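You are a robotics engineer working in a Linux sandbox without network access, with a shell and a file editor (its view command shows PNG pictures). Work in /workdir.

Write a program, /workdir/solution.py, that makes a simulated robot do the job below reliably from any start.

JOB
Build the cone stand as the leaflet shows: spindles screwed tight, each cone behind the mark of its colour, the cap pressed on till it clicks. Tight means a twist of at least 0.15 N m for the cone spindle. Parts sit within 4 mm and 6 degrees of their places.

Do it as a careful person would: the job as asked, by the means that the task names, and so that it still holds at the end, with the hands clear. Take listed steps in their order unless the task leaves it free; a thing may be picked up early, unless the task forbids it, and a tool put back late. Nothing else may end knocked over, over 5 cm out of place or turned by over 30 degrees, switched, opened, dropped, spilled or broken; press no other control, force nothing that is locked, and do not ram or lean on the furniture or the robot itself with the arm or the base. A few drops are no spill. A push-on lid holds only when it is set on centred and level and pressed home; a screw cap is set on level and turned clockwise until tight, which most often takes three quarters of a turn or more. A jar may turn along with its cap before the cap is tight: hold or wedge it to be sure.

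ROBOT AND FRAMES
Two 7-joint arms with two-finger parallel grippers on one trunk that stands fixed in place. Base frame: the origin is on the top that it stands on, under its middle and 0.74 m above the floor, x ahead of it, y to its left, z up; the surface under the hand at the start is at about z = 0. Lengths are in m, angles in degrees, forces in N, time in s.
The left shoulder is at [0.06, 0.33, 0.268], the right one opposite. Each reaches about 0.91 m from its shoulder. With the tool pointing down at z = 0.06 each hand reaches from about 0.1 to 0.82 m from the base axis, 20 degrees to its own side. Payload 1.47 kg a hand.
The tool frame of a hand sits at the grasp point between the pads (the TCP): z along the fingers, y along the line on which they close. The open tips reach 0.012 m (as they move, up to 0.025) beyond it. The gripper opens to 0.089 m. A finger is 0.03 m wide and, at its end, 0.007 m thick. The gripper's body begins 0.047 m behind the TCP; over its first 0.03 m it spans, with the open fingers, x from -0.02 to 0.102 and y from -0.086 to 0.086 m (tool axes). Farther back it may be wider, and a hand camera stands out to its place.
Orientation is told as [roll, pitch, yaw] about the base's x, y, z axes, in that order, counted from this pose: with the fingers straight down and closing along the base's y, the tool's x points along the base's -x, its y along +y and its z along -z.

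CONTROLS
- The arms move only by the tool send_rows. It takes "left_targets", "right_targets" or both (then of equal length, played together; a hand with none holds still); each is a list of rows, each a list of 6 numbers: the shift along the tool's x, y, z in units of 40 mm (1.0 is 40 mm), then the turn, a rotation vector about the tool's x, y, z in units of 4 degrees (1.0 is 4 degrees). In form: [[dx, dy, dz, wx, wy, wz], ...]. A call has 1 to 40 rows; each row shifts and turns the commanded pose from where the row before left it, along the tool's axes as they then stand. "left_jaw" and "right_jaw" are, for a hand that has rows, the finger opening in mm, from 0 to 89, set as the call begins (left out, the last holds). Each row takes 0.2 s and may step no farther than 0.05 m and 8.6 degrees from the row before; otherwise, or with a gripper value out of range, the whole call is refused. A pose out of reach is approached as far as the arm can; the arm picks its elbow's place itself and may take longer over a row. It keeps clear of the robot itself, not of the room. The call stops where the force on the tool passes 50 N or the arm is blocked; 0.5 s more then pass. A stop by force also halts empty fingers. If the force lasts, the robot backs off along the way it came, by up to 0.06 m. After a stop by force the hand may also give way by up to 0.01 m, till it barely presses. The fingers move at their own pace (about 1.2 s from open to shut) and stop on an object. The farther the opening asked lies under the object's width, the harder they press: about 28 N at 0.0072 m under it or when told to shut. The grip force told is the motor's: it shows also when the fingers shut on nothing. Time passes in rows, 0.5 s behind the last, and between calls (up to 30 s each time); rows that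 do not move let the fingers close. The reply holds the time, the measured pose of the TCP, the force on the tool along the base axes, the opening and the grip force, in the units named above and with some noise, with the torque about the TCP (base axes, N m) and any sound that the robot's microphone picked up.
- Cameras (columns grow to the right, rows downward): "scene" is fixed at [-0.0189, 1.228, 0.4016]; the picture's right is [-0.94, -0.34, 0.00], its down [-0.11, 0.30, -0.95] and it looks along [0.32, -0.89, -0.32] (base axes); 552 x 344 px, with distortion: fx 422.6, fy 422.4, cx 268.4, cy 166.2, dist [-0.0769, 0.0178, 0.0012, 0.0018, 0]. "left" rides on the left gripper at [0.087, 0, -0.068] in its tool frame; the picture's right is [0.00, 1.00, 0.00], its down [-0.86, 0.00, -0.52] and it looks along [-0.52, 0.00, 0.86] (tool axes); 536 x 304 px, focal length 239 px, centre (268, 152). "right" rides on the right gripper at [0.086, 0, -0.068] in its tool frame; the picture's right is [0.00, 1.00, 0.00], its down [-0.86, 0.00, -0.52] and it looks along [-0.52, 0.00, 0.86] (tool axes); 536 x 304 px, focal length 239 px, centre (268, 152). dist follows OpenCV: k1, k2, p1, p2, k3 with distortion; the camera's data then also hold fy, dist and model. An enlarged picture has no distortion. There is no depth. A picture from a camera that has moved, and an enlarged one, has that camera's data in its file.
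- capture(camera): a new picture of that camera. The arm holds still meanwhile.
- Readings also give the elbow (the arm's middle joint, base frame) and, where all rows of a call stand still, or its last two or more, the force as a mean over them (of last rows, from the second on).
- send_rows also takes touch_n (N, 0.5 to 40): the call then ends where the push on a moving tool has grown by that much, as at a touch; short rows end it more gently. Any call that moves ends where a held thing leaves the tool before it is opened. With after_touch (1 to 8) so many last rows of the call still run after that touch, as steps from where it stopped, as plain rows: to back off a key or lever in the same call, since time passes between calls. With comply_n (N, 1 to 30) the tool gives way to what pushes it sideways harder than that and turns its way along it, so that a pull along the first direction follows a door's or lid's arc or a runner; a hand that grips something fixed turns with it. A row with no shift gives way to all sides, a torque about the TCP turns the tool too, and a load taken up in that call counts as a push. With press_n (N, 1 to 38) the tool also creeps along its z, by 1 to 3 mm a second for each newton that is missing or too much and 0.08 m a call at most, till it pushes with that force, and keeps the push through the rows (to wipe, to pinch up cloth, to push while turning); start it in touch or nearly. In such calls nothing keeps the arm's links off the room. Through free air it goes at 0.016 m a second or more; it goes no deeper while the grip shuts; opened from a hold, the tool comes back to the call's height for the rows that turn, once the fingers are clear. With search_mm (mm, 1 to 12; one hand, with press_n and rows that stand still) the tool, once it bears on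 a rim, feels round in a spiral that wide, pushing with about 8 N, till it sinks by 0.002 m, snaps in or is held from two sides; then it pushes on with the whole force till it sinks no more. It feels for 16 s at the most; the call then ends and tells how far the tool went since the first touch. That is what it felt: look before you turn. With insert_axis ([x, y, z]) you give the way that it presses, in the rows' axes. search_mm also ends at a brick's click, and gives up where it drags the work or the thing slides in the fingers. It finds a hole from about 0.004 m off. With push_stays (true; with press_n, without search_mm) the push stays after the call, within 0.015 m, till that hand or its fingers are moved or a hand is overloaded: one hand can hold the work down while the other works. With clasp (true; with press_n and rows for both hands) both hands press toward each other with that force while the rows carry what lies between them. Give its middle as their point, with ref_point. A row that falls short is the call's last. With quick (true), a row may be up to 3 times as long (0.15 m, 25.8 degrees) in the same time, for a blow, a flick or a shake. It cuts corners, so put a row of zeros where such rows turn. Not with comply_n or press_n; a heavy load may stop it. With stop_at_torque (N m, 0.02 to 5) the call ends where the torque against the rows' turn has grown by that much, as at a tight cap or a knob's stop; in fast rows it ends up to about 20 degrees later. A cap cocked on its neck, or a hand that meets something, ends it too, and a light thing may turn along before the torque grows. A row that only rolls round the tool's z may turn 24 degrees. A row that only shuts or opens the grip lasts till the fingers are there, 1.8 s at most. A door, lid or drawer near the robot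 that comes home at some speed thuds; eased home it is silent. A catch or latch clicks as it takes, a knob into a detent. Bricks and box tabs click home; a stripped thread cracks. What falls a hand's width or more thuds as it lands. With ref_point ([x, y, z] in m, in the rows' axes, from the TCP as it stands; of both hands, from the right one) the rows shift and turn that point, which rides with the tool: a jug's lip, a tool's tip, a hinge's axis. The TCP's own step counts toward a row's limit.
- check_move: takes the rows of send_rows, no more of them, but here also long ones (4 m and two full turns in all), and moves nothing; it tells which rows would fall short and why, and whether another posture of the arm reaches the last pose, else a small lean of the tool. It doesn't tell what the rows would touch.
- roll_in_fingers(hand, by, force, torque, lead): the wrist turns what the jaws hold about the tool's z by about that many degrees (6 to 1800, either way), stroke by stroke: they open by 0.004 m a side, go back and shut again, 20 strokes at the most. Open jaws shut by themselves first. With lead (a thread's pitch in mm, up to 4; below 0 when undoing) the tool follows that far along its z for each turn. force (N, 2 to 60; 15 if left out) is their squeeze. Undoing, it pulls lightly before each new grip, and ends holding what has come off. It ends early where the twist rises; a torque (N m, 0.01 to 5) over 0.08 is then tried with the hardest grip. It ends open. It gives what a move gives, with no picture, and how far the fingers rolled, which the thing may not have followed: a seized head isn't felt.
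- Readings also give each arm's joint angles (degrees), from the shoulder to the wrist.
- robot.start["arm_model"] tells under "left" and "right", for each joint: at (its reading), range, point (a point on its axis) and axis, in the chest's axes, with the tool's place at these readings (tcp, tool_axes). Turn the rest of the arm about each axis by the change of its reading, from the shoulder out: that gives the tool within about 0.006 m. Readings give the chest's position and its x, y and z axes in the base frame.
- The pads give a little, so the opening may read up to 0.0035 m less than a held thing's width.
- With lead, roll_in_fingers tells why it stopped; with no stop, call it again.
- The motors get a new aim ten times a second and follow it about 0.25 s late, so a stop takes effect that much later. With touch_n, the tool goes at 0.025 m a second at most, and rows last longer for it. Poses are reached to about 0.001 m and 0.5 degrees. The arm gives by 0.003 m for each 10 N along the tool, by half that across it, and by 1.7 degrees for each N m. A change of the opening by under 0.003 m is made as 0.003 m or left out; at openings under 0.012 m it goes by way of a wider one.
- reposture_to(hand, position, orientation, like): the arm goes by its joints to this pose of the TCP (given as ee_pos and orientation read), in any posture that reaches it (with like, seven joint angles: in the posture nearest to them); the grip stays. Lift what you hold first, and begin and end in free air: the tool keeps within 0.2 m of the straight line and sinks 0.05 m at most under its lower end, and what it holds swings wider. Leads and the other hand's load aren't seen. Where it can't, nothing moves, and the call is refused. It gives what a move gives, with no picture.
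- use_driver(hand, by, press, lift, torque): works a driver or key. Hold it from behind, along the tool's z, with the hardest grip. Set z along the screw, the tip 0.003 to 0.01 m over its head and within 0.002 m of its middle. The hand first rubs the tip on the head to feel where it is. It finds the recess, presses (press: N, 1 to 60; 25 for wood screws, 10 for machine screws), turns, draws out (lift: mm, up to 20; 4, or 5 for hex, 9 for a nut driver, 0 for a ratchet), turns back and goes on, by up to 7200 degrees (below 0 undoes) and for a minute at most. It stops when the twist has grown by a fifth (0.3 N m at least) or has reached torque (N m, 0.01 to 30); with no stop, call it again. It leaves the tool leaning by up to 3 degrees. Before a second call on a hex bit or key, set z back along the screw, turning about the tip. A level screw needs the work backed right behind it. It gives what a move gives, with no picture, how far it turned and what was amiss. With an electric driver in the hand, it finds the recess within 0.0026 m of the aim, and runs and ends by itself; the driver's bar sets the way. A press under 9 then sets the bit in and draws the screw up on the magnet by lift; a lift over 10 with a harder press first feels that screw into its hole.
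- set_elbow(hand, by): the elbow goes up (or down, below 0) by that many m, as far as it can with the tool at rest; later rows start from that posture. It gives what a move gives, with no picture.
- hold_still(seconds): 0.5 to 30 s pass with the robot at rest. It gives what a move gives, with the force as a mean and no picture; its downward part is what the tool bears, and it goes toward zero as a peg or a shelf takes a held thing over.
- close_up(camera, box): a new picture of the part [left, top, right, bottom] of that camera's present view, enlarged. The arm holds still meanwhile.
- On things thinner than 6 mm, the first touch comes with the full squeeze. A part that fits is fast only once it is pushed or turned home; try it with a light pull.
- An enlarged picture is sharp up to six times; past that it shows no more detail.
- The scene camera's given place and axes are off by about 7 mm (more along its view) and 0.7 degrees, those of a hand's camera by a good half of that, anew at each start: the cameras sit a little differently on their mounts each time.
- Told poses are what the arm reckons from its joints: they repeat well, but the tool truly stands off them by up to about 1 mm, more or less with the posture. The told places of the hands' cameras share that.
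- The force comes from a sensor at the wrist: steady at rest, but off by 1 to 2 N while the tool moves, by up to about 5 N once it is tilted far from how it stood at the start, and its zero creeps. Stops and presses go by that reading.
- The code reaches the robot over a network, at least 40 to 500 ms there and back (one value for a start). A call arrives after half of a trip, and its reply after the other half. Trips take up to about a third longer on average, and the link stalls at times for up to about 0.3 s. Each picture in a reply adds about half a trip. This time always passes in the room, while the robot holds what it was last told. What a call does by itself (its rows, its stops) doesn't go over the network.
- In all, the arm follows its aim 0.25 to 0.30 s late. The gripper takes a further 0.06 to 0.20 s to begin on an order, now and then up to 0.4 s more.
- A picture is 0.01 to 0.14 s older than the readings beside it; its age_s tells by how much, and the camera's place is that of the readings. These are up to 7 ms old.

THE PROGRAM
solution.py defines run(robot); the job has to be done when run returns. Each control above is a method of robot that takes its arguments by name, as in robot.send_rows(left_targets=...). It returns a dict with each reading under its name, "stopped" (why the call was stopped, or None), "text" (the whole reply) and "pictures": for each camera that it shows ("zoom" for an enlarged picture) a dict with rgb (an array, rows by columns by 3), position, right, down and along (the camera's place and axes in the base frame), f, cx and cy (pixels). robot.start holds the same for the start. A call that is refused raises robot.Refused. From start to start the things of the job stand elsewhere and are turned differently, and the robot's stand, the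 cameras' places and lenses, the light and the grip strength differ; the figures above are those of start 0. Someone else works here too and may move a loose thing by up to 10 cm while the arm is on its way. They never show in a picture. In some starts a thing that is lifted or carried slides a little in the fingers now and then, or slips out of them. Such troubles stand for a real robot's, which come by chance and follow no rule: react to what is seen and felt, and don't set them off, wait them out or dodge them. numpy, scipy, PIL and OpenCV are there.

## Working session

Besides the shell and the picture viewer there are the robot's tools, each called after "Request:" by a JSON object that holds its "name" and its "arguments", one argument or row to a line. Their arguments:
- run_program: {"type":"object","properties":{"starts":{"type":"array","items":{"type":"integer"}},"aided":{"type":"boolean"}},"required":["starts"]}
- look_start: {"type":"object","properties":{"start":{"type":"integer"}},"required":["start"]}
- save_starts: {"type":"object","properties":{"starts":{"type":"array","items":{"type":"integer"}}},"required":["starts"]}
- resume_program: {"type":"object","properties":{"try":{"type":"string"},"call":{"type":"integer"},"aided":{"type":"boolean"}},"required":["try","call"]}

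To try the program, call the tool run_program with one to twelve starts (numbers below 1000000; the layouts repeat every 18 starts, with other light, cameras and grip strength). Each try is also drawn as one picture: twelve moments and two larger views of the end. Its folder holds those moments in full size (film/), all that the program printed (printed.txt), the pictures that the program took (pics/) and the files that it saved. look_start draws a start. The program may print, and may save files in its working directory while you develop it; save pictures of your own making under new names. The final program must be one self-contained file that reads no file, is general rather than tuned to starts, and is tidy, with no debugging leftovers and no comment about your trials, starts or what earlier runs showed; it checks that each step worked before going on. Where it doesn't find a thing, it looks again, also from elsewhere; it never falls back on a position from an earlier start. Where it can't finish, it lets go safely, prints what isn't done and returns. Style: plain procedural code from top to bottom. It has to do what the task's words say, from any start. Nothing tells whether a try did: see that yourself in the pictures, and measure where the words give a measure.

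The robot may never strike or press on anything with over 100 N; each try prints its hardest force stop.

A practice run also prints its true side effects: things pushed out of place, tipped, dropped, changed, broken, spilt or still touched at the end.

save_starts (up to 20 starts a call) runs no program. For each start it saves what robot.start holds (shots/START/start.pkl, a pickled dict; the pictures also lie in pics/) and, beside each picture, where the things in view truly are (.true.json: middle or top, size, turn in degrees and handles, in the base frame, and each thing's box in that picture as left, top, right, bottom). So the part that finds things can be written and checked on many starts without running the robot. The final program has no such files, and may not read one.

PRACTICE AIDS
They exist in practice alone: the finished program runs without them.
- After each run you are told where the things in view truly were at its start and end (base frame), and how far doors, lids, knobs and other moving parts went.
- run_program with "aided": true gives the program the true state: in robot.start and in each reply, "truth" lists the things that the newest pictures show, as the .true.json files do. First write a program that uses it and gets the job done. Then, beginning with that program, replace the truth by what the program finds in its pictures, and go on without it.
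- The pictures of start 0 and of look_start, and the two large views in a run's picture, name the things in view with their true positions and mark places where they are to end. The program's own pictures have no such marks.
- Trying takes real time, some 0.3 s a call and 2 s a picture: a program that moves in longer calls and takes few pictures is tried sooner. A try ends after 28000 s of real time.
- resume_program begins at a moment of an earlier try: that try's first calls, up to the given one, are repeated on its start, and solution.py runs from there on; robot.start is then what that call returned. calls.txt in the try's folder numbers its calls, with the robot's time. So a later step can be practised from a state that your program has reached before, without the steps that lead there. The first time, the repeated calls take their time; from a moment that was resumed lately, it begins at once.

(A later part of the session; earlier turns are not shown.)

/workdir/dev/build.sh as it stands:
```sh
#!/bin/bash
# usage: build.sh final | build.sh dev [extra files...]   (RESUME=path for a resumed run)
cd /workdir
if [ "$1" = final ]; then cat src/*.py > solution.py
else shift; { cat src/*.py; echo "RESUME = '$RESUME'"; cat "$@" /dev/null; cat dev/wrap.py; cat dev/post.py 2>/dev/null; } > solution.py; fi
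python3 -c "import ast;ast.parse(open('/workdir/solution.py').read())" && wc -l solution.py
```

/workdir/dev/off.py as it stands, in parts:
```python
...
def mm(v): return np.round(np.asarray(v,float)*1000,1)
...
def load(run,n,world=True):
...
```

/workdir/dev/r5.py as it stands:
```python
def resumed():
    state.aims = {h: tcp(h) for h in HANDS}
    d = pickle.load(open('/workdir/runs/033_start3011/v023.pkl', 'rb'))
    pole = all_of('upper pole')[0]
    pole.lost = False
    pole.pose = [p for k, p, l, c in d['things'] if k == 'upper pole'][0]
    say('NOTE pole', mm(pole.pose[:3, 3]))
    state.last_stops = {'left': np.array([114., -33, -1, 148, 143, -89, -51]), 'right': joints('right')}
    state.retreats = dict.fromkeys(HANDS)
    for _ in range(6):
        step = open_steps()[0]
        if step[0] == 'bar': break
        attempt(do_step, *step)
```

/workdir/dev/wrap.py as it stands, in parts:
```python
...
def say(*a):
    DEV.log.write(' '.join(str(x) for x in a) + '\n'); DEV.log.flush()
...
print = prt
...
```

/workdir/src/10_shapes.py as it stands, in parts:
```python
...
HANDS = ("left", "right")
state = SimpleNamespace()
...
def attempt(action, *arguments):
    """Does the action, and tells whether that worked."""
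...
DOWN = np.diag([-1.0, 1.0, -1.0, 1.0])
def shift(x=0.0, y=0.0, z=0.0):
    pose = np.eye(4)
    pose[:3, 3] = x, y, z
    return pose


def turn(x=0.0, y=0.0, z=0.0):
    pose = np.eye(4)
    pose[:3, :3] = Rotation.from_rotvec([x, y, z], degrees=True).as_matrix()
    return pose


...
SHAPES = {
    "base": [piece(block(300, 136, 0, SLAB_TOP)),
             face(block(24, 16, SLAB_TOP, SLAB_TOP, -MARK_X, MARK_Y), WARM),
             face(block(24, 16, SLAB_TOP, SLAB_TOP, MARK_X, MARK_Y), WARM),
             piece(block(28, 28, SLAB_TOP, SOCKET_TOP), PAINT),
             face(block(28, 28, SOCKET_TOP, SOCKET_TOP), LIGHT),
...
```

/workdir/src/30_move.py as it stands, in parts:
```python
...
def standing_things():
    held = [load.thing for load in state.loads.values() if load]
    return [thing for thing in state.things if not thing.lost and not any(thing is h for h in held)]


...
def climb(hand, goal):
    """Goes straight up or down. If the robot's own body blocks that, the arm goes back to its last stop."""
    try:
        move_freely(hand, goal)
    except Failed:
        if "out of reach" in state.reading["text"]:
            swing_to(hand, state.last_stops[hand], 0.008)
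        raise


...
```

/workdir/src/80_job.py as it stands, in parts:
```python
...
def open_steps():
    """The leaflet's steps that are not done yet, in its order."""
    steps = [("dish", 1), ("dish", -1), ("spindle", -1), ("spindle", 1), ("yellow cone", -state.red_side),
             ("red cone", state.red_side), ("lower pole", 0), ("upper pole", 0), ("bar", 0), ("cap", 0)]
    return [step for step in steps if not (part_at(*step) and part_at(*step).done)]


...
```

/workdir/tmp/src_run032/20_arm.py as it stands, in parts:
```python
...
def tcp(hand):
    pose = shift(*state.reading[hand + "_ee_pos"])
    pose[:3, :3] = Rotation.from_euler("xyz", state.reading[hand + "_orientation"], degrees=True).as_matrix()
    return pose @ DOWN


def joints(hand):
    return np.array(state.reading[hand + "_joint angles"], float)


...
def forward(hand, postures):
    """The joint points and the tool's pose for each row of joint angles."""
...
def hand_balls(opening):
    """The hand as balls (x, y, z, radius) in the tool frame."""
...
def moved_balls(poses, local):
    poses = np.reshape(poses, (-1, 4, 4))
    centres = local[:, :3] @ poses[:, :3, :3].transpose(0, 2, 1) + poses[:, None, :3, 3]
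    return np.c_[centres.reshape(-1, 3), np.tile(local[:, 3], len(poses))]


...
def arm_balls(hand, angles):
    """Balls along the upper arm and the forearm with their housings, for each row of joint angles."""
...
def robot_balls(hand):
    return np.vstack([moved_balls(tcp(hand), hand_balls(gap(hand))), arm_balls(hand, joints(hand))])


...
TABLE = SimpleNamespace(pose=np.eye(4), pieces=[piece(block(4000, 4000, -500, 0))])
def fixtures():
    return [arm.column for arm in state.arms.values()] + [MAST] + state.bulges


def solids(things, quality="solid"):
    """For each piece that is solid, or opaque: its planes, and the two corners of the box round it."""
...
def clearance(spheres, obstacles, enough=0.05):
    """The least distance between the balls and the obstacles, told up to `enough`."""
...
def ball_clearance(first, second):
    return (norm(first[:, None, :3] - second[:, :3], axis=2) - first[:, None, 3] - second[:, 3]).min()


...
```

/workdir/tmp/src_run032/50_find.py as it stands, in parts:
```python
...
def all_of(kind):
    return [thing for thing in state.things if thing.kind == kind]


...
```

View /workdir/runs/034_start3011/film.png

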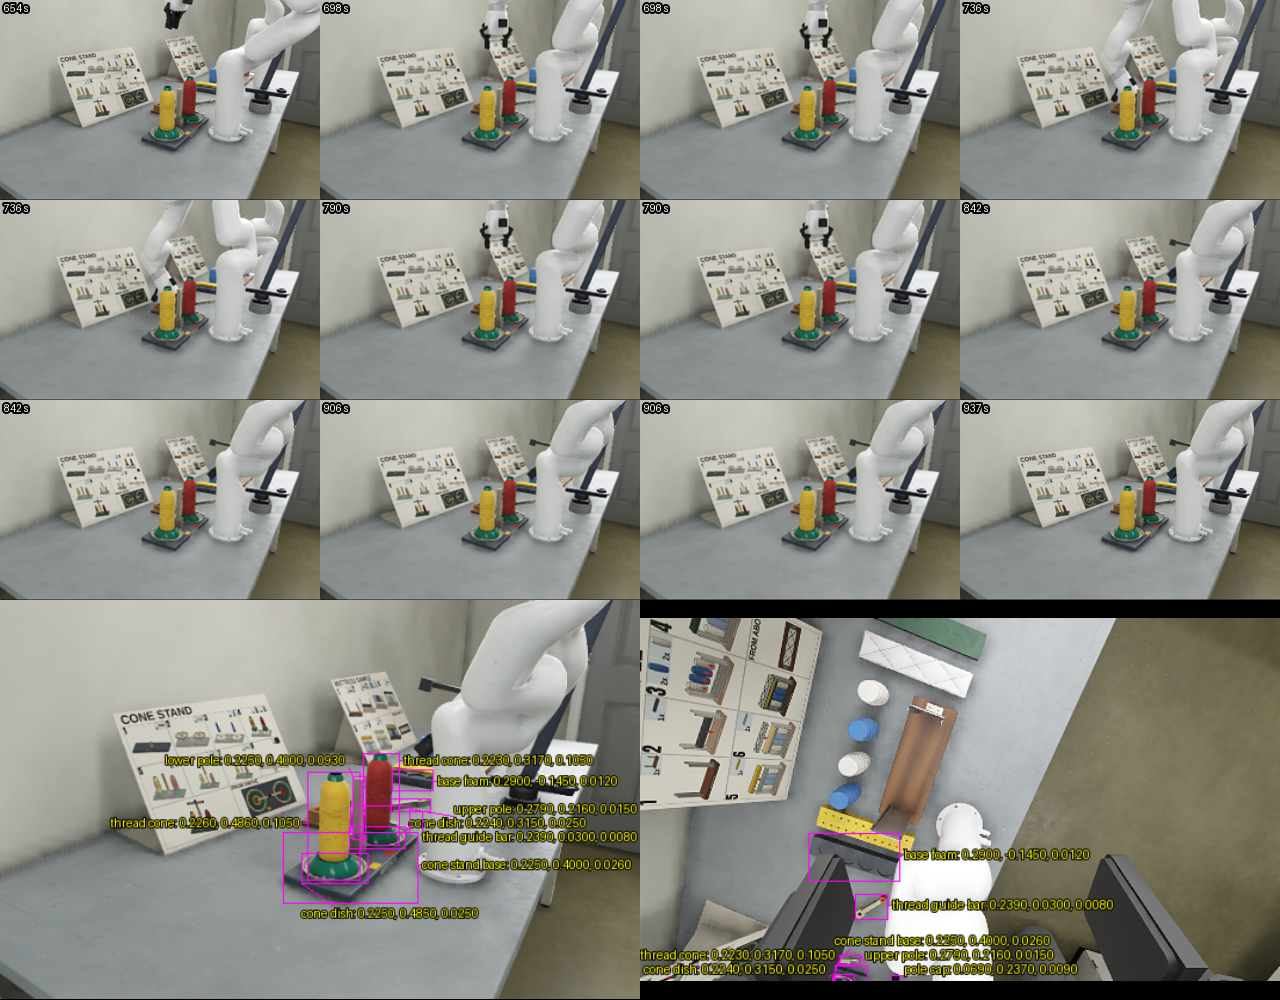

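```bash
cd /workdir && cat > tmp/g2.py <<'E'
exec(open('/workdir/dev/off.py').read())
keep,_=pickle.load(open('/workdir/runs/032_start3011/c392.pkl','rb'))
vars(state).update(keep)
for t in state.things: t.pieces=SHAPES[t.kind]
q=np.array([47,-40,52,158,166,-55,-74.])
def setq(hand,q,g=.0889):
    P=forward(hand,q)[1][0]
    state.reading=dict(state.reading); state.reading[hand+'_joint angles']=q; state.reading[hand+'_ee_pos']=P[:3,3]
    state.reading[hand+'_orientation']=Rotation.from_matrix((P@DOWN)[:3,:3]).as_euler('xyz',degrees=True); state.reading[hand+'_finger_gap']=g
setq('left',q); setq('right',np.array([-130,-6,0,30,0,141,0.]))
print(tcp('left').round(2), forward('left',q)[0][0].round(3))
way=np.linspace(q,[114., -33, -1, 148, 143, -89, -51],12); poses=forward('left',way)[1]
for a,p in zip(way,poses):
    body=moved_balls(p,hand_balls(.0889)); links=arm_balls('left',a)
    print(mm(p[:3,3]),mm([clearance(np.vstack([body,links]),solids(standing_things()+[TABLE])),clearance(body,solids(fixtures())),ball_clearance(np.vstack([body[::7],links]),robot_balls('right')[::3])]))
E
python tmp/g2.py
```

```text
[[ 0.74  0.12  0.67  0.17]
 [ 0.1  -0.99  0.07  0.2 ]
 [ 0.67  0.02 -0.74  0.2 ]
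 [ 0.    0.    0.    1.  ]] [[ 0.06   0.33   0.268]
 [ 0.06   0.33   0.268]
 [-0.068  0.468  0.493]
 [-0.082  0.421  0.513]
 [-0.006  0.109  0.371]
 [-0.006  0.109  0.371]
 [ 0.065  0.19   0.312]
 [ 0.165  0.2    0.201]]
[165.1 200.3 201.1] [ 50.   -4.6 344.2]
[160.2 199.4 213.7] [ 50.   -7.1 348.1]
[156.4 199.4 226. ] [ 50.   -9.5 352.5]
[153.8 199.9 237.8] [ 50.  -11.6 356.8]
[152.3 200.7 249.1] [ 50.  -13.2 360.8]
[151.9 201.6 260.1] [ 50.  -10.6 364.3]
[152.6 202.4 270.5] [ 50.   -5.3 367. ]
[154.2 202.9 280.5] [ 50.    0.5 368.8]
[156.6 202.9 290.2] [ 50.    6.9 369.5]
[159.6 202.2 299.4] [ 50.   13.7 369. ]
[163.  200.8 308.4] [ 50.   21.1 367.5]
[166.7 198.6 317.2] [ 50.   28.8 365. ]
```

```bash
cd /workdir && sed -i 's/swing_to(hand, state.last_stops\[hand\], 0.008)/swing_to(hand, state.last_stops[hand], 0)/' src/30_move.py && RESUME=/workdir/runs/032_start3011/c392.pkl dev/build.sh dev dev/r5.py
```

```text
2545 solution.py
```

Request:
{"name": "resume_program", "arguments": {
  "try": "033_start3011",
  "call": 473,
  "aided": true
}}

```text
start 3011: the program ran to its end; ended at 1040 s after 75 calls; force stops 0; side effects: none; picture: runs/035_start3011/film.png
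truly, at the start (base frame, m): cone dish middle [0.22, 0.649, 0.007], turned 81.0 degrees; thread cone middle [0.359, 0.376, 0.084], turned 3.0 degrees; cone dish middle [0.384, 0.732, 0.007], turned -24.0 degrees; thread cone middle [0.377, 0.525, 0.084], turned 21.0 degrees; lower pole middle [0.385, 0.275, 0.087], turned -90.0 degrees; upper pole middle [0.385, 0.185, 0.094], turned -90.0 degrees; thread guide bar middle [0.239, 0.03, 0.008], turned -126.0 degrees; cone spindle middle [0.267, 0.187, 0.048], turned 29.0 degrees; cone spindle middle [0.337, 0.203, 0.01], turned -80.0 degrees; base foam middle [0.29, -0.145, 0.012], turned 0.0 degrees; latex layer middle [0.29, -0.233, 0.012], turned 0.0 degrees; pocket spring middle [0.355, -0.324, 0.05], turned 70.0 degrees
truly, at the end (base frame, m): cone dish middle [0.224, 0.315, 0.025], turned -17.0 degrees; thread cone middle [0.226, 0.486, 0.105], turned -88.0 degrees; cone dish middle [0.225, 0.485, 0.025], turned -34.0 degrees; thread cone middle [0.223, 0.317, 0.105], turned -38.0 degrees; lower pole middle [0.225, 0.4, 0.093], turned -90.0 degrees; upper pole middle [0.225, 0.4, 0.222], turned -180.0 degrees; thread guide bar middle [0.239, 0.03, 0.008], turned -126.0 degrees; pole cap middle [0.069, 0.237, 0.009], turned 9.0 degrees; cone stand base middle [0.225, 0.4, 0.026], turned -90.0 degrees; leaflet middle [0.609, 0.369, 0.133], turned -99.0 degrees
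Trouble: the left hand did not get where it should (out of reach).
Trouble: the left hand did not get where it should (out of reach).
Trouble: the left hand did not get where it should (out of reach).
Trouble: the arm cannot come at the upper pole that way.
```

```bash
cd /workdir && sed -E 's/ +/ /g; s/\[ /[/g; s/ \]/]/g; s/ M\[[^]]*\]//' runs/035_start3011/log.txt | grep -v "NOTE insp" | cut -c1-210 | sed -n '1,32p;70,110p'
```

```text
NOTE pole [361.2 227.3 25.2]
PLAN pick upper pole left tilt -135 cost 3.5 at [361.2 227.3 25.2] lean 97 [8. 11. 2. 127. 11. 79. 12.]
#393 t853 send_r l {targets: 3} p[166.8 203.5 200.8] F[1.6, -0.9, 0.4] g88.9 q[47 -40 52 158 166 -55 -74] left hand out of reach, approached as far as the arm can: row 1 (row 1: the arm would meet the robot's b
#394 t856 repost l {like: [114, -33, -1, 148, 143, -89, -51]} p[166.2 198.4 317.5] F[1.6, -0.7, 0.6] g88.9 q[110 -33 1 148 144 -88 -53] 
PRINT Trouble: the left hand did not get where it should (out of reach).
PLAN pick upper pole left tilt -55 cost 7.2 at [361.2 227.3 25.2] lean 97 [126. 5. -2. 168. 136. -47. -6.]
#395 t868 repost l {like: [113, -32, -1, 152, 144, -85, -48]} p[168.8 202.5 292.3] F[1.4, -0.7, 0.8] g88.9 q[109 -32 2 151 144 -84 -50] 
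#396 t871 send_r l {targets: 5} p[168.8 202.4 164.5] F[1.7, -0.9, 0.8] g88.9 q[40 -36 63 161 168 -48 -68] left hand out of reach, approached as far as the arm can: row 4 (row 4: the arm would meet the robot's b
#397 t873 repost l {like: [113, -32, -1, 152, 144, -85, -48]} p[169. 202. 292.4] F[1.6, -0.9, 0.3] g88.9 q[110 -32 2 152 144 -84 -49] 
PRINT Trouble: the left hand did not get where it should (out of reach).
PLAN pick upper pole left tilt -45 cost 7.5 at [361.2 227.3 25.2] lean 97 [131. 22. -2. 166. 132. -47. 7.]
#398 t883 send_r l {targets: 1} p[169. 202.3 304.4] F[1.4, -0.9, 0.6] g88.9 q[110 -32 2 150 144 -86 -51] 
#399 t884 repost l {like: [115, -29, 0, 155, 138, -89, -42]} p[182.2 204.5 304.2] F[1.6, -0.7, 0.7] g88.9 q[116 -29 0 155 138 -89 -41] 
#400 t886 send_r l {targets: 6} p[181.9 204. 189.8] F[1.9, -0.9, 1.0] g88.9 q[38 -36 71 161 160 -52 -57] left hand out of reach, approached as far as the arm can: row 4 (row 4: the arm would meet the robot's bo
#401 t889 repost l {like: [115, -29, 0, 155, 138, -89, -42]} p[182. 203.8 304.2] F[1.5, -0.7, 0.7] g88.9 q[116 -29 0 155 138 -89 -42] 
PRINT Trouble: the left hand did not get where it should (out of reach).
PLAN pick upper pole left tilt -65 cost 8.0 at [361.2 227.3 25.2] lean 97 [29. -22. 53. 167. 148. -29. -63.]
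#402 t920 repost l {like: [82, -32, 10, 154, 147, -71, -68]} p[200.9 217.4 253.9] F[1.3, -0.8, 0.6] g88.9 q[81 -33 11 154 147 -71 -68] 
#403 t922 repost l {like: [49, -36, 19, 153, 156, -53, -93]} p[237.6 212.1 227.6] F[1.6, -0.5, 0.3] g88.9 q[52 -36 18 154 154 -54 -91] 
#404 t923 send_r l {targets: 4} p[237.7 212.4 102.8] F[1.4, -0.8, 0.7] g88.9 q[37 -20 48 168 143 -30 -57] 
#405 t925 send_r l {targets: 1, jaw: 32.0} p[237.8 212.5 102.8] F[1.4, -0.6, 0.7] g31.8 q[37 -20 48 168 143 -30 -57] 
 match o0 v1 upper pole sup 0.93 n 147 share 0.81 d [-1.8 -0.3 -0.] [0. -0. -0.6] at [359.6 226. 25.2]
#408 check left hand would fall short: row 2, 3 (row 2: the arm would meet the robot's body; short by 0.019 m and 0.0 degrees; another posture of the arm reaches the last pose)
PRINT Trouble: the arm cannot come at the upper pole that way.
PLAN pick upper pole left tilt -135 cost 6.5 at [359.6 226. 25.2] lean 97 [7. 11. 3. 127. 11. 79. 12.]
#410 t958 send_r l {targets: 2} p[237.8 213. 177.4] F[1.2, -1.0, 0.3] g31.8 q[50 -32 24 160 152 -45 -82] 
#411 t960 repost l {like: [38, -20, 15, 148, 105, 0, -50]} p[398.2 22.5 247.3] F[2.2, -0.1, 0.2] g31.8 q[40 -19 13 148 104 -1 -49] 
#412 t962 repost l {like: [25, -8, 7, 135, 58, 45, -18]} p[412.9 -4.8 231.] F[2.2, 0.3, -0.3] g31.8 q[25 -8 7 135 58 45 -18] 
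#413 t964 repost l {like: [12, 4, -1, 122, 11, 90, 14]} p[358.1 227.2 177.8] F[1.2, -0.1, 0.1] g31.8 q[13 4 -3 122 12 90 13] 
#414 t965 send_r l {targets: 2} p[358.9 226.4 104.4] F[1.2, 0.0, -0.4] g31.8 q[13 11 -2 127 12 79 11] 
 match o1 v3 upper pole sup 0.90 n 147 share 0.62 d [-1.6 -0.3 0.] [-0. 0. 0.2] at [358. 226. 25.2]
#418 t968 send_r l {targets: 9, touch_n: 5} p[332.6 222.8 72.2] F[1.5, -0.2, 0.0] g31.8 q[14 11 -1 133 13 72 11] 
 match o9 v12 upper pole sup 0.64 n 77 share 0.35 d [-0.9 -0.1 -1.7] [0.2 5.4 -0.3] at [232.8 400. 214.4]
 match o10 v12 upper pole sup 0.65 n 78 share 0.36 d [-1.4 -0.3 0.4] [0.2 7.8 -0.2] at [233.8 400.1 214.1]
 match o11 v12 upper pole sup 0.49 n 86 share 0.39 d [-14.5 -0.1 -1.2] [0. 5.8 0.1] at [229.8 399.4 201.7]
 match o12 v13 lower pole sup 0.00 n 0 share 0.00 d [0. 0. 0.] [0. 0. 0.] at [224.8 399.9 18.]
#459 t1025 send_r l {targets: 1} p[246.9 399.4 292.3] F[1.4, -0.1, -0.9] g16.1 q[8 -1 -16 120 -10 126 -9] 
#460 t1026 hold_s l {seconds: 0.5} p[246.9 399.4 292.3] F[1.5, 0.0, -1.0] g16.1 q[8 -1 -16 120 -10 126 -9] 
#461 t1028 send_r l {targets: 9, touch_n: 5} p[246.2 399.4 252.3] F[1.6, -0.2, -0.9] g16.1 q[8 1 -16 124 -9 119 -8] 
#462 t1030 send_r l {targets: 3} p[246.1 399.5 255.1] F[1.5, -0.1, -0.8] g16.1 q[8 1 -16 124 -9 120 -8] 
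#463 t1033 send_r l {targets: 12, touch_n: 3} p[245.8 399.4 241.5] F[1.4, -0.1, -0.9] g16.1 q[7 2 -16 125 -9 117 -8] 
 rim [-0.4 -0.5] sunk 5.3 [1.4 -0.1 -0.9]
#464 t1037 send_r l {targets: 17, touch_n: 4} p[246.3 399.8 219.1] F[1.5, -0.3, 1.1] g16.1 q[7 4 -16 127 -9 114 -8] STOP stopped in row 17 (left hand): the force on the tool changed by as much as was asked; the
 seated upper pole [224.7 399.8 140.3] lean 0.1
#465 t1038 send_r l {targets: 1, jaw: 32.0} p[246.3 399.8 219.] F[1.5, -0.1, 0.6] g32.5 q[7 4 -16 127 -9 114 -8] 
#466 t1040 send_r l {targets: 6} p[324. 399.6 254.6] F[1.2, -0.1, 0.2] g32.5 q[7 16 -16 106 -7 123 -11] 
 match o13 v14 upper pole sup 0.80 n 148 share 0.81 d [0. 0.1 -0.] [-0.1 -0. 0.] at [224.9 399.8 140.]
CHECKPOINT 467 done upper pole real 271
END real 271 calls 467 views 15
```

```bash
cd /workdir && cat > dev/r6.py <<'E'
N = [0]
_slide_home = slide_home
def slide_home(hand, goal, entry):
    N[0] += 1
    load = state.loads[hand]
    if N[0] == 1:
        goal = shift(x=0.03) @ goal
    elif N[0] == 2:
        axis = (inv(load.thing.pose) @ tcp(hand))[:3, 1]
        load.grasp = turn(*4 * axis) @ load.grasp
        globals()['measure_load'] = lambda hand: True
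    _slide_home(hand, goal, entry)
def resumed():
    state.aims = {h: tcp(h) for h in HANDS}
    d = pickle.load(open('/workdir/runs/033_start3011/v023.pkl', 'rb'))
    pole = all_of('upper pole')[0]
    pole.lost = False
    pole.pose = [p for k, p, l, c in d['things'] if k == 'upper pole'][1]
    state.last_stops = {h: joints(h) for h in HANDS}
    state.retreats = dict.fromkeys(HANDS)
    for _ in range(8):
        step = open_steps()[0]
        if step[0] == 'bar': break
        say('NOTE step', step)
        attempt(do_step, *step)
E
RESUME=/workdir/runs/032_start3011/c392.pkl dev/build.sh dev dev/r6.py; sed -n 490,497p runs/035_start3011/calls.txt; grep -n "^#413\|^#414" runs/035_start3011/log.txt | cut -c1-100
```

```text
2557 solution.py
490 956.3 s check_move
491 958.3 s send_rows
492 960.2 s reposture_to
493 962.0 s reposture_to
494 963.8 s reposture_to
495 964.8 s send_rows
496 965.0 s capture
497 965.3 s close_up
29:#413 t964 repost l {like: [12, 4, -1, 122, 11, 90, 14]} p[358.1 227.2 177.8] F[1.2, -0.1, 0.1] M[
30:#414 t965 send_r l {targets: 2} p[358.9 226.4 104.4] F[1.2, 0.0, -0.4] M[-0.04, 0.19, -0.03] g31.
```

```bash
cd /workdir && sed -i "s/    state.last_stops = {h: joints(h) for h in HANDS}/    state.last_stops = {'left': np.array([114., -33, -1, 148, 143, -89, -51]), 'right': joints('right')}\n    swing_to('left', state.last_stops['left'], 0)/" dev/r6.py && RESUME=/workdir/runs/032_start3011/c392.pkl dev/build.sh dev dev/r6.py
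```

```text
2558 solution.py
```

Request:
{"name": "resume_program", "arguments": {
  "try": "033_start3011",
  "call": 473,
  "aided": true
}}

```text
start 3011: the program ran to its end; ended at 1177 s after 131 calls; force stops 0; side effects: none; picture: runs/036_start3011/film.png
truly, at the start (base frame, m): cone dish middle [0.22, 0.649, 0.007], turned 81.0 degrees; thread cone middle [0.359, 0.376, 0.084], turned 3.0 degrees; cone dish middle [0.384, 0.732, 0.007], turned -24.0 degrees; thread cone middle [0.377, 0.525, 0.084], turned 21.0 degrees; lower pole middle [0.385, 0.275, 0.087], turned -90.0 degrees; upper pole middle [0.385, 0.185, 0.094], turned -90.0 degrees; thread guide bar middle [0.239, 0.03, 0.008], turned -126.0 degrees; cone spindle middle [0.267, 0.187, 0.048], turned 29.0 degrees; cone spindle middle [0.337, 0.203, 0.01], turned -80.0 degrees; base foam middle [0.29, -0.145, 0.012], turned 0.0 degrees; latex layer middle [0.29, -0.233, 0.012], turned 0.0 degrees; pocket spring middle [0.355, -0.324, 0.05], turned 70.0 degrees
truly, at the end (base frame, m): cone dish middle [0.224, 0.315, 0.025], turned -17.0 degrees; thread cone middle [0.226, 0.486, 0.105], turned -88.0 degrees; cone dish middle [0.225, 0.485, 0.025], turned -34.0 degrees; thread cone middle [0.223, 0.317, 0.105], turned -38.0 degrees; lower pole middle [0.225, 0.4, 0.093], turned -90.0 degrees; upper pole middle [0.225, 0.4, 0.222], turned -90.0 degrees; thread guide bar middle [0.239, 0.03, 0.008], turned -126.0 degrees; pole cap middle [0.069, 0.237, 0.009], turned 9.0 degrees; cone stand base middle [0.225, 0.4, 0.026], turned -90.0 degrees; leaflet middle [0.609, 0.369, 0.133], turned -99.0 degrees
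Trouble: no clear way for the left hand.
Trouble: the arm cannot come at the upper pole that way.
Trouble: the left hand did not get where it should (out of reach).
Trouble: no clear way for the left hand.
Trouble: the upper pole finds no seat.
```

```bash
cd /workdir && sed -E 's/ +/ /g; s/\[ /[/g; s/ \]/]/g; s/ M\[[^]]*\]//; s/ q\[[^]]*\]//' runs/036_start3011/log.txt | grep -v "NOTE insp" | cut -c1-150 | awk '/finds no seat/{f=1} f' | head -80;  grep -B8 "finds no seat" runs/036_start3011/log.txt | cut -c1-130; head -12 runs/036_start3011/log.txt | cut -c1-200
```

```text
PRINT Trouble: the upper pole finds no seat.
NOTE step ('lower pole', 0)
#499 t1147 send_r l {targets: 31, touch_n: 6} p[247.5 399.6 321.2] F[1.4, 0.0, -1.0] g16.1 
#500 t1148 send_r l {targets: 1} p[247.4 399.5 321.3] F[1.1, -0.3, -0.9] g16.1 
 match o13 v22 lower pole sup 0.00 n 0 share 0.00 d [0. 0. 0.] [0. 0. 0.] at [224.8 399.9 18.]
#502 t1150 repost l {like: [-14, -35, -2, 128, -5, 107, -4]} p[254.6 406.9 343.] F[1.0, 0.0, -1.1] g16.1 
#503 t1151 repost l {like: [-23, -61, 0, 136, 0, 90, 0]} p[262.4 415.8 399.4] F[1.0, -0.5, -1.0] g16.1 
#504 t1152 send_r l {targets: 1} p[262.5 415.9 399.6] F[0.8, -0.7, -1.1] g16.1 
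 match o14 v23 lower pole sup 0.00 n 0 share 0.00 d [0. 0. 0.] [0. 0. 0.] at [224.8 399.9 18.]
#506 t1154 repost l {like: [7, -53, 0, 134, 0, 85, 0]} p[316.8 298.7 400.5] F[1.1, -0.4, -0.9] g16.1 
#507 t1155 send_r l {targets: 1} p[316.8 298.6 400.] F[1.1, -0.4, -0.8] g16.1 
 match o15 v24 lower pole sup 0.87 n 105 share 0.66 d [-0.6 0.5 -1.3] [-0. 0.4 -0.3] at [225.3 400.4 16.7]
CHECKPOINT 508 done lower pole real 469
NOTE step ('upper pole', 0)
 match o16 v25 upper pole sup 0.95 n 88 share 0.40 d [-0.4 -0. -0.2] [0. 0.4 -0.] at [411.6 286.7 343.6]
#510 t1157 repost l {like: [-31, -38, 2, 133, 13, 103, 14]} p[270.6 380.2 326.2] F[1.7, 0.2, -0.8] g16.1 
#511 t1160 repost l {like: [-65, -22, 2, 132, 25, 121, 29]} p[224.6 421.1 321.4] F[2.4, 0.5, -0.9] g16.1 
#512 t1161 send_r l {targets: 1} p[224.6 421.1 321.3] F[2.6, 0.6, -1.0] g16.1 
 match o17 v26 upper pole sup 0.89 n 89 share 0.41 d [0.2 -0. 0.] [0. 0. -0.] at [224.8 400.6 212.1]
 match o18 v26 upper pole sup 0.89 n 91 share 0.42 d [0.7 -0. 0.6] [0. -0.5 -0.] at [224.8 399.4 211.4]
 match o19 v26 upper pole sup 0.89 n 90 share 0.41 d [-0.3 -0. 3.] [-0.2 0.6 -0.1] at [224.9 398.8 210.8]
 match o20 v26 upper pole sup 0.57 n 95 share 0.44 d [-13.9 -0. -1.9] [-0.2 4.2 -0.] at [225. 403.3 199.7]
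 match o21 v27 lower pole sup 0.00 n 0 share 0.00 d [0. 0. 0.] [0. 0. 0.] at [224.8 399.9 18.]
#515 t1162 send_r l {targets: 1} p[224.6 421.1 321.3] F[2.5, 0.6, -0.7] g16.1 
#516 t1164 hold_s l {seconds: 0.5} p[224.6 421.1 321.3] F[2.6, 0.6, -0.8] g16.1 
#517 t1166 send_r l {targets: 8, touch_n: 5} p[224.9 413.5 283.2] F[2.5, 0.4, -0.7] g16.1 
#518 t1167 send_r l {targets: 3} p[224.8 413.4 285.] F[2.8, 0.5, -1.0] g16.1 
#519 t1170 send_r l {targets: 13, touch_n: 3} p[224.7 412.4 272.2] F[2.9, 0.5, -1.0] g16.1 
 rim [0.1 -0.9] sunk 6.1 [2.9 0.5 -1.]
#520 t1174 send_r l {targets: 16, touch_n: 4} p[225.1 412.8 251.5] F[2.5, 0.5, 1.1] g16.1 STOP stopped in row 15 (left hand): the force on the tool ch
 seated upper pole [225.3 399.2 141.3] lean 0.2
#521 t1175 send_r l {targets: 1, jaw: 32.0} p[225.1 412.8 251.4] F[2.7, 0.5, 0.4] g32.5 
#522 t1177 send_r l {targets: 6} p[224.7 479.5 304.8] F[2.9, 0.5, 0.2] g32.5 
 match o22 v28 upper pole sup 0.91 n 149 share 0.81 d [-0.2 0.2 0.4] [0.1 0.1 -0.2] at [225. 400.1 140.4]
CHECKPOINT 523 done upper pole real 495
END real 495 calls 523 views 29
#492 t1124 send_r l {targets: 1} p[245.8 399.1 322.3] F[1.2, -0.2, -0.9] M[-0.08, 0.07, -0.06] g16.1 q[ -7 -10 -2 119 -9 125 -10] 
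#493 t1126 hold_s l {seconds: 0.5} p[245.8 399.1 322.3] F[1.3, -0.3, -0.8] M[-0.06, 0.07, -0.08] g16.1 q[ -7 -10 -2 119 -9 125 -10
#494 t1128 send_r l {targets: 11, touch_n: 5} p[275.6 400.1 283.1] F[1.3, -0.2, -0.8] M[-0.05, 0.09, -0.05] g16.1 q[ -7 -3 -2 119 
#495 t1130 send_r l {targets: 3} p[276.  399.3 285.7] F[1.2, 0.1, -0.9] M[-0.08, 0.07, -0.03] g16.1 q[ -7 -3 -2 118 -8 119 -9]  
#496 t1133 send_r l {targets: 13, touch_n: 3} p[276.2 399.7 272. ] F[1.0, 0.0, -0.8] M[-0.08, 0.06, -0.04] g16.1 q[ -7 -2 -2 120 -
   rim [ 0.9 -0.2] sunk 5.5 [ 1.   0.  -0.8]
#497 t1137 send_r l {targets: 16, touch_n: 4} p[276.1 400.  247.8] F[1.5, 0.1, -0.8] M[-0.08, 0.09, -0.01] g16.1 q[ -7 -1 -2 122 -
#498 t1140 send_r l {targets: 13, touch_n: 3} p[276.5 399.7 236. ] F[1.3, -0.2, -0.7] M[-0.05, 0.07, -0.05] g16.1 q[ -7  0 -2 123 
PRINT Trouble: the upper pole finds no seat.
#393 t844 repost l {like: [114, -33, -1, 148, 143, -89, -51]} p[166.5 199.3 317.6] F[1.6, -0.7, 0.8] M[0.06, 0.21, 0.07] g88.9 q[110 -33  2 148 144 -88 -53]  
NOTE step ('upper pole', 0)
PLAN pick upper pole left tilt 75 cost 7.2 at [359.2 225.5  27.5] lean 98 [  -2.  -54.   41.  169. -145.  -39.   15.]
PRINT Trouble: no clear way for the left hand.
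NOTE step ('upper pole', 0)
PLAN pick upper pole left tilt -65 cost 8.3 at [359.2 225.5  27.5] lean 98 [ 34. -28.  49. 170. 152. -26. -68.]
#394 t876 repost l {like: [81, -37, 9, 152, 150, -70, -74]} p[194.2 208.6 264.5] F[1.2, -1.4, 0.4] M[0.16, 0.14, 0.11] g88.9 q[ 81 -37  9 152 150 -70 -74]  
#395 t877 repost l {like: [51, -41, 17, 156, 156, -52, -94]} p[234.8 216.7 228.7] F[1.3, -0.7, 0.7] M[0.06, 0.19, 0.05] g88.9 q[ 54 -41 16 156 155 -53 -92]  
#396 t879 send_r l {targets: 4} p[234.2 217.2 103.5] F[1.4, -0.4, 0.4] M[0.03, 0.18, 0.03] g88.9 q[ 58 -21 33 173 136 -32 -45]  
#397 t881 send_r l {targets: 1, jaw: 32.0} p[234.2 217.3 103.4] F[1.6, -0.9, 0.6] M[0.08, 0.22, 0.07] g31.8 q[ 57 -21 33 173 136 -32 -45]  
   match o0 v1 upper pole sup 0.88 n 148 share 0.81 d [ 0.6  0.2 -0. ] [ 0.  -0.   0.3] at [359.8 226.2  27.5]
#400 check left hand would fall short: row 1, 2, 3 (row 1: the arm would meet the robot's body; short by 0.027 m and 0.0 degrees; another posture of the arm reaches the last pose)
```

```bash
cd /workdir; awk 'length>120' src/*.py; cat tmp/dry.py | head -60; cat src/40_vision.py
```

```text
# kinematic dry run without vision:  dry.py "[layouts]" [seed]
__name__='x'
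exec(open('/workdir/tmp/t3.py').read().split('def pick(t,p)')[0])
class Fake:
    class Refused(Exception): pass
    def put(s,h,pose,q):
        r=dict(state.reading);r[h+'_ee_pos']=pose[:3,3].tolist();r[h+'_orientation']=Rotation.from_matrix((pose@DOWN)[:3,:3]).as_euler('xyz',degrees=True).tolist();r[h+'_joint angles']=list(q);r['stopped']=None;r['text']='heard: snap';return r
    def send_rows(s,**k):
        h='left' if 'left_targets' in k else 'right';pose=state.aims[h];q=joints(h)
        for row in k[h+'_targets']:
            pose=pose@shift(*np.array(row[:3])*.04)@turn(*np.array(row[3:])*4)
        q2=posture(h,pose,q)
        if q2 is None: print('      unreachable',mm(pose[:3,3]));pose=tcp(h);q2=q
        r=s.put(h,pose,q2)
        if h+'_jaw' in k: r[h+'_finger_gap']=k[h+'_jaw']/1000 or getattr(s,'width',0)
        return r
    def reposture_to(s,hand,position,orientation,like):
        pose=shift(*position);pose[:3,:3]=Rotation.from_euler('xyz',orientation,degrees=True).as_matrix()
        way=np.linspace(joints(hand),like,40);c=path_clearance(hand,way,forward(hand,way)[1])
        if c<.028: print('      narrow',mm(c),mm(position))
        return s.put(hand,pose@DOWN,like)
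    def check_move(s,**k): return dict(text='every row is in reach')
    def hold_still(s,**k): return state.reading
take=lambda *a,**k:None
notice_changes=lambda v:False
look_at=lambda *a:None
measure_load=lambda h:True
measure_carrier=lambda *a:None
def settle_in(thing,side):
    thing.pose,thing.carrier,thing.side,thing.lost=place_of(thing.kind,side),carrier_of(thing.kind),side,False;return True
def pull_tight(h,s): s.twist=.25 if s.twist>.1 and lean(tcp(h)@DOWN)>5 else .18
_reach_for=reach_for
def reach_for(t,p):
    if p.tilt: print('   knurl tilt',p.tilt,'cost',round(p.cost,1),mm(p.grasp[:3,3]),p.angles.round())
    _reach_for(t,p)
_roll=roll
def roll(*a,**k): _roll(*a,**k);return True
_sweep=sweep
def sweep(*a):
    r=_sweep(*a)
    if abs(r)<80: print('      sweep',r)
    return r
def inspect():
    for pose in itertools.islice(overlooks(state.main, middle(state.base)), 3): travel(state.main,pose)
_pick=pick
def pick(t,p):
    state.robot.width=p.width
    if p.cost>3.5 or lean(t.pose)>30: print('   pick',t.kind,'tilt',p.tilt,'cost',round(p.cost,1),p.angles.round())
    _pick(t,p)
_set_down=set_down
def set_down(h,p): print('   detour',state.loads[h].thing.kind,round(lean(p.goal)),mm(p.goal[:2,3]),round(p.cost,1));_set_down(h,p)
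def find_again(t): t.lost=False
_shove=shove
def shove(t,p): print('   shove',t.kind,'cost',round(p.cost,1),mm(p.start[:3,3]),mm(p.end[:3,3]),'lean',round(lean(p.start@DOWN)),p.angles.round());_shove(t,p)
_print=print
def print(*a,**k):
    if 'tight at' not in str(a[0]): _print(*a,**k)
def setup(s):
    st=pickle.load(open(f'/workdir/shots/{s}/start.pkl','rb'));f=Fake();f.start=st;begin(f);world(s)
    for h in HANDS: rise(h)
# ---------------------------------------------------------------- measuring in pictures

def mount_of(hand, picture):
    """The camera's told pose in the tool frame."""
    pose = shift(*picture["position"])
    pose[:3, :3] = Rotation.from_matrix(np.array([picture[k] for k in ("right", "down", "along")]).T).as_matrix()
    return inv(tcp(hand)) @ pose


def new_view(hand, picture):
    rgb = np.asarray(picture["rgb"], np.float32)
    return SimpleNamespace(hand=hand, tool=tcp(hand), f=picture["f"], rgb=rgb, size=np.array(rgb.shape[1::-1]),
                           centre=np.array([picture["cx"], picture["cy"]]) - 0.5,
                           smooth=cv2.GaussianBlur(rgb, (0, 0), 0.8),
                           robot=np.vstack([robot_balls(h) for h in HANDS]))


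def blank_view(hand, tool):
    """What the whole picture would cover with the tool at this pose."""
    lens = state.lenses[hand]
    return SimpleNamespace(hand=hand, tool=tool, f=lens.f, size=lens.size, centre=lens.centre,
                           robot=moved_balls(tool, hand_balls(gap(hand))))


def camera(view):
    return view.tool @ state.mounts[view.hand]


def project(view, points):
    local = apply(inv(camera(view)), points)
    return view.centre + view.f * local[..., :2] / np.maximum(local[..., 2:], 0.005)


def on_level(view, pixels, height):
    """Where the rays of these pixels meet a level plane."""
    pixels, eye = np.asarray(pixels, float), camera(view)
    rays = np.concatenate([(pixels - view.centre) / view.f, np.ones(pixels.shape[:-1] + (1,))], -1) @ eye[:3, :3].T
    return eye[:3, 3] + rays * (height - eye[2, 3]) / np.minimum(rays[..., 2:], -1e-3)


def inside(view, pixels, margin=4):
    return ((pixels > margin) & (pixels < view.size - 1 - margin)).all(-1)


def take(hand, points=None, margin=0.012):
    """A new picture: the whole one, or one enlarged round these points."""
    if points is None:
        return new_view(hand, act("capture", camera=hand)["pictures"][hand])
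    whole = blank_view(hand, tcp(hand))
    pixels = np.clip(project(whole, points), 0, whole.size)
    border = margin * whole.f / norm(np.mean(points, 0) - camera(whole)[:3, 3])
    share = np.clip(((np.ptp(pixels, axis=0) + 2 * border) / whole.size).max(), 1 / 6, 1)
    corner = np.clip((pixels.min(0) + pixels.max(0) - share * whole.size) / 2, 0, (1 - share) * whole.size)
    box = np.r_[corner, corner + share * whole.size].round(2).tolist()
    return new_view(hand, act("close_up", camera=hand, box=box)["pictures"]["zoom"])


def hidden(view, points, thing):
    """Which of these points of the thing lie behind the robot or behind a solid piece."""
    eye = camera(view)[:3, 3]
    lengths = norm(points - eye, axis=1)
    rays = (points - eye) / lengths[:, None]
    spheres = view.robot[norm(view.robot[:, :3] - eye, axis=1) > view.robot[:, 3] + 0.02]
    depth = np.clip(rays @ (spheres[:, :3] - eye).T, 0, lengths[:, None])
    squares = ((spheres[:, :3] - eye) ** 2).sum(1) - 2 * depth * (rays @ (spheres[:, :3] - eye).T) + depth ** 2
    covered = (squares < (spheres[:, 3] + 0.002) ** 2).any(1)
    others = [t for t in state.things if t is not thing and not t.lost] + fixtures()
    for covers, swell, short in ((solids([thing]), -0.0004, 0), (solids(others, "opaque"), 0.0012, 0.004)):
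        for planes, _, _ in covers:
            start = planes[:, :3] @ eye + planes[:, 3] - swell
            slope = rays @ planes[:, :3].T + 1e-12
            crossing = -start / slope
            covered |= (np.where(slope < 0, crossing, 0).max(1)
                        < np.minimum(np.where(slope > 0, crossing, 9).min(1), lengths - short))
    return covered


def outline(thing, view):
    """Points on the thing's outlines that the view shows, their outward normals and their tones."""
    found, rings = [np.zeros((0, 9))], []
    for part in thing.pieces:
        world = apply(thing.pose, part.points)
        if part.tone is None or apply(inv(camera(view)), world)[:, 2].min() < 0.01:
            continue
        pixels = project(view, world)
        ring = cv2.convexHull(pixels.astype(np.float32), returnPoints=False)[:, 0]
        rings.append((part.tone, pixels[ring].astype(np.float32)))
        ring = np.r_[ring, ring[0]]
        sides = np.diff(pixels[ring], axis=0)
        walked = np.r_[0, np.cumsum(norm(sides, axis=1) + 1e-6)]
        count = int(np.clip(walked[-1] / 5, 20, 90))
        at = (np.arange(count) + 0.5) * walked[-1] / count
        side = np.searchsorted(walked, at) - 1
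        part_way = ((at - walked[side]) / np.diff(walked)[side])[:, None]
        points = (1 - part_way) * part.points[ring[side]] + part_way * part.points[ring[side + 1]]
        normals = sides[side, ::-1] * [1, -1] / np.diff(walked)[side, None]
        found.append(np.c_[points, normals, np.tile(part.tone, (count, 1))])
    found = np.vstack(found)
    world = apply(thing.pose, found[:, :3])
    pixels, outer = project(view, world), np.ones(len(world), bool)
    for tone, ring in rings:
        if not tone[3]:
            same = np.flatnonzero((found[:, 5:] == tone).all(1))
            outer[same] &= np.array([cv2.pointPolygonTest(ring, pixel, True) < 0.3 for pixel in pixels[same].tolist()])
    shown = outer & inside(view, pixels)
    shown[shown] = ~hidden(view, world[shown], thing)
    return SimpleNamespace(points=found[shown, :3], normals=found[shown, 3:5], tones=found[shown, 5:],
                           share=shown.sum() / max(outer.sum(), 1))


def nudge(frame, amounts):
    """A small motion (shifts in m, turns in degrees) about the frame's origin and axes."""
    return frame @ shift(*amounts[:3]) @ turn(*amounts[3:]) @ inv(frame)


def slide(thing, view, frame, span):
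    """Moves the thing, within the span, to where its outlines best lie on the picture's edges."""
    seen = outline(thing, view)
    if len(seen.points) < 8:
        return
    some = slice(None, None, len(seen.points) // 130 + 1)
    local = apply(inv(frame) @ thing.pose, seen.points[some])
    free = np.flatnonzero(span)
    steps = 33 if len(free) < 3 else 15
    units = np.zeros((steps ** len(free), 6))
    units[:, free] = list(itertools.product(np.linspace(-1, 1, steps), repeat=len(free)))
    trials = units * span
    pixels = project(view, apply(frame, local + trials[:, None, :3] + np.cross(np.radians(trials[:, None, 3:]), local)))
    x, y = np.moveaxis(np.clip(pixels.round().astype(int), 0, view.size - 1), -1, 0)
    blur = max(0.8, max(span[:3]) / steps * view.f / norm(middle(thing) - camera(view)[:3, 3]))
    dy, dx = np.gradient(cv2.GaussianBlur(view.rgb, (0, 0), blur), axis=(0, 1))
    score = -0.03 * (units ** 2).sum(1) * len(local)
    for tone in np.unique(seen.tones[some], axis=0):
        own = (seen.tones[some] == tone).all(1)
        drops = []
        for mix in (tone[:3], np.full(3, tone[3] / 2)):
            slope = np.stack([dx @ mix, dy @ mix], -1)
            slope /= norm(slope, axis=2, keepdims=True) + 5 / blur
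            drops.append(-(slope[y[:, own], x[:, own]] * seen.normals[some][own]).sum(2))
        score += (np.maximum(drops[0], np.abs(drops[1])) ** 2 * inside(view, pixels[:, own], 0)).sum(1)
    thing.pose = nudge(frame, trials[score.argmax()]) @ thing.pose


def edges(thing, view, reach):
    """For each outline point, the plane through the camera that holds the nearest fitting edge."""
    seen = outline(thing, view)
    pixel = norm(middle(thing) - camera(view)[:3, 3]) / view.f
    result = SimpleNamespace(view=view, points=seen.points[:0], planes=seen.points[:0], pixel=pixel,
                             misses=np.zeros(0), shown=len(seen.points), share=seen.share)
    if len(seen.points) < 8:
        return result
    radius = int(np.clip(reach / pixel, 3, 30))
    offsets = np.arange(-radius - 1, radius + 2)
    pixels = project(view, apply(thing.pose, seen.points))
    grid = (pixels[:, None] + offsets[:, None] * seen.normals[:, None]).astype(np.float32)
    values = cv2.remap(view.smooth, grid[..., 0], grid[..., 1], cv2.INTER_LINEAR, borderMode=cv2.BORDER_REPLICATE)
    change = (values[:, :-2] - values[:, 2:]) / 2
    drop = np.maximum((change * seen.tones[:, None, :3]).sum(2), norm(change, axis=2) * seen.tones[:, 3:])
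    peaks = drop[:, 1:-1] * (drop[:, 1:-1] >= drop[:, :-2]) * (drop[:, 1:-1] >= drop[:, 2:])
    best = (np.sqrt(np.maximum(peaks, 0)) * np.exp(-0.5 * (offsets[2:-2] / radius) ** 2)).argmax(1)
    before, peak, after = (drop[np.arange(len(best)), best + k] for k in range(3))
    misses = offsets[2:-2][best] + np.clip((before - after) / np.minimum(2 * (before + after) - 4 * peak, -1e-6), -1, 1)
    good = (peak > 2) & (peak >= before) & (peak >= after)
    spots = (pixels + misses[:, None] * seen.normals - view.centre) / view.f
    planes = np.c_[seen.normals, -(spots * seen.normals).sum(1)]
    result.points, result.misses = seen.points[good], misses[good]
    result.planes = (planes / norm(planes, axis=1, keepdims=True))[good]
    return result


def solve(thing, prior, sightings, frame, spread, tolerance, mount_spread=(0,) * 6, play=0):
    """Sets the thing's pose, and if asked the camera's mount, so that outlines lie on their edges.

    The spreads say how far each may differ from what was known; `play` is the error of each told tool pose.
    Blur may make all outlines of a picture a little too wide or too narrow; that is allowed for too.
    """
    hand = sightings[0].view.hand
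    mount = state.mounts[hand]
    units = np.tile([1, 1, 1, np.pi / 180, np.pi / 180, np.pi / 180], 2)
    spread = np.r_[spread, mount_spread]
    offset = inv(frame) @ thing.pose @ inv(prior) @ frame
    amounts = np.r_[offset[:3, 3], rotation_vector(offset), np.zeros(6)]
    for _ in range(6):
        normal, wanted = np.eye(12), -np.divide(amounts, spread, out=np.zeros(12), where=spread > 0)
        for sighting in sightings:
            to_camera = inv(camera(sighting.view)) @ frame
            local = apply(inv(frame) @ thing.pose, sighting.points)
            seen, planes = apply(to_camera, local), sighting.planes
            turned = planes @ to_camera[:3, :3]
            misses = (planes * seen).sum(1)
            slopes = np.c_[turned, np.cross(local, turned), -planes, -np.cross(seen, planes)] * units * spread
            noise = max(0.00015, sighting.pixel / 3)
            weights = 10 / (len(misses) + 10) / noise ** 2 / (1 + (misses / max(tolerance, noise)) ** 2)
            shared = np.c_[planes * play, np.full(len(planes), noise)]
            loose = shared.T * weights
            weighted = slopes.T * weights - (loose @ slopes).T @ np.linalg.solve(loose @ shared + np.eye(4), loose)
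            normal += weighted @ slopes
            wanted -= weighted @ misses
        amounts += np.linalg.solve(normal, wanted) * spread
        thing.pose = nudge(frame, amounts[:6]) @ prior
        state.mounts[hand] = mount @ shift(*amounts[6:9]) @ turn(*amounts[9:])


def match(thing, view, frame, spread, span):
    """Fits the thing to the view. The result's `support` is the share of its outline that lies on edges."""
    prior, best = thing.pose, None
    slide(thing, view, frame, np.array(span, float))
    for start in (thing.pose, prior):
        thing.pose = start
        for reach in (0.003, 0.0015, 0.0008):
            solve(thing, prior, [edges(thing, view, reach)], frame, spread, reach / 4)
        sighting = edges(thing, view, 0.002)
        close = np.abs(sighting.misses) < max(1, 0.0007 / sighting.pixel)
        sighting.support, sighting.pose = close.sum() / max(sighting.shown, 20), thing.pose
        if not best or sighting.support > best.support:
            best = sighting
        if best.support > 0.85:
            break
    thing.pose = best.pose
    return best
```

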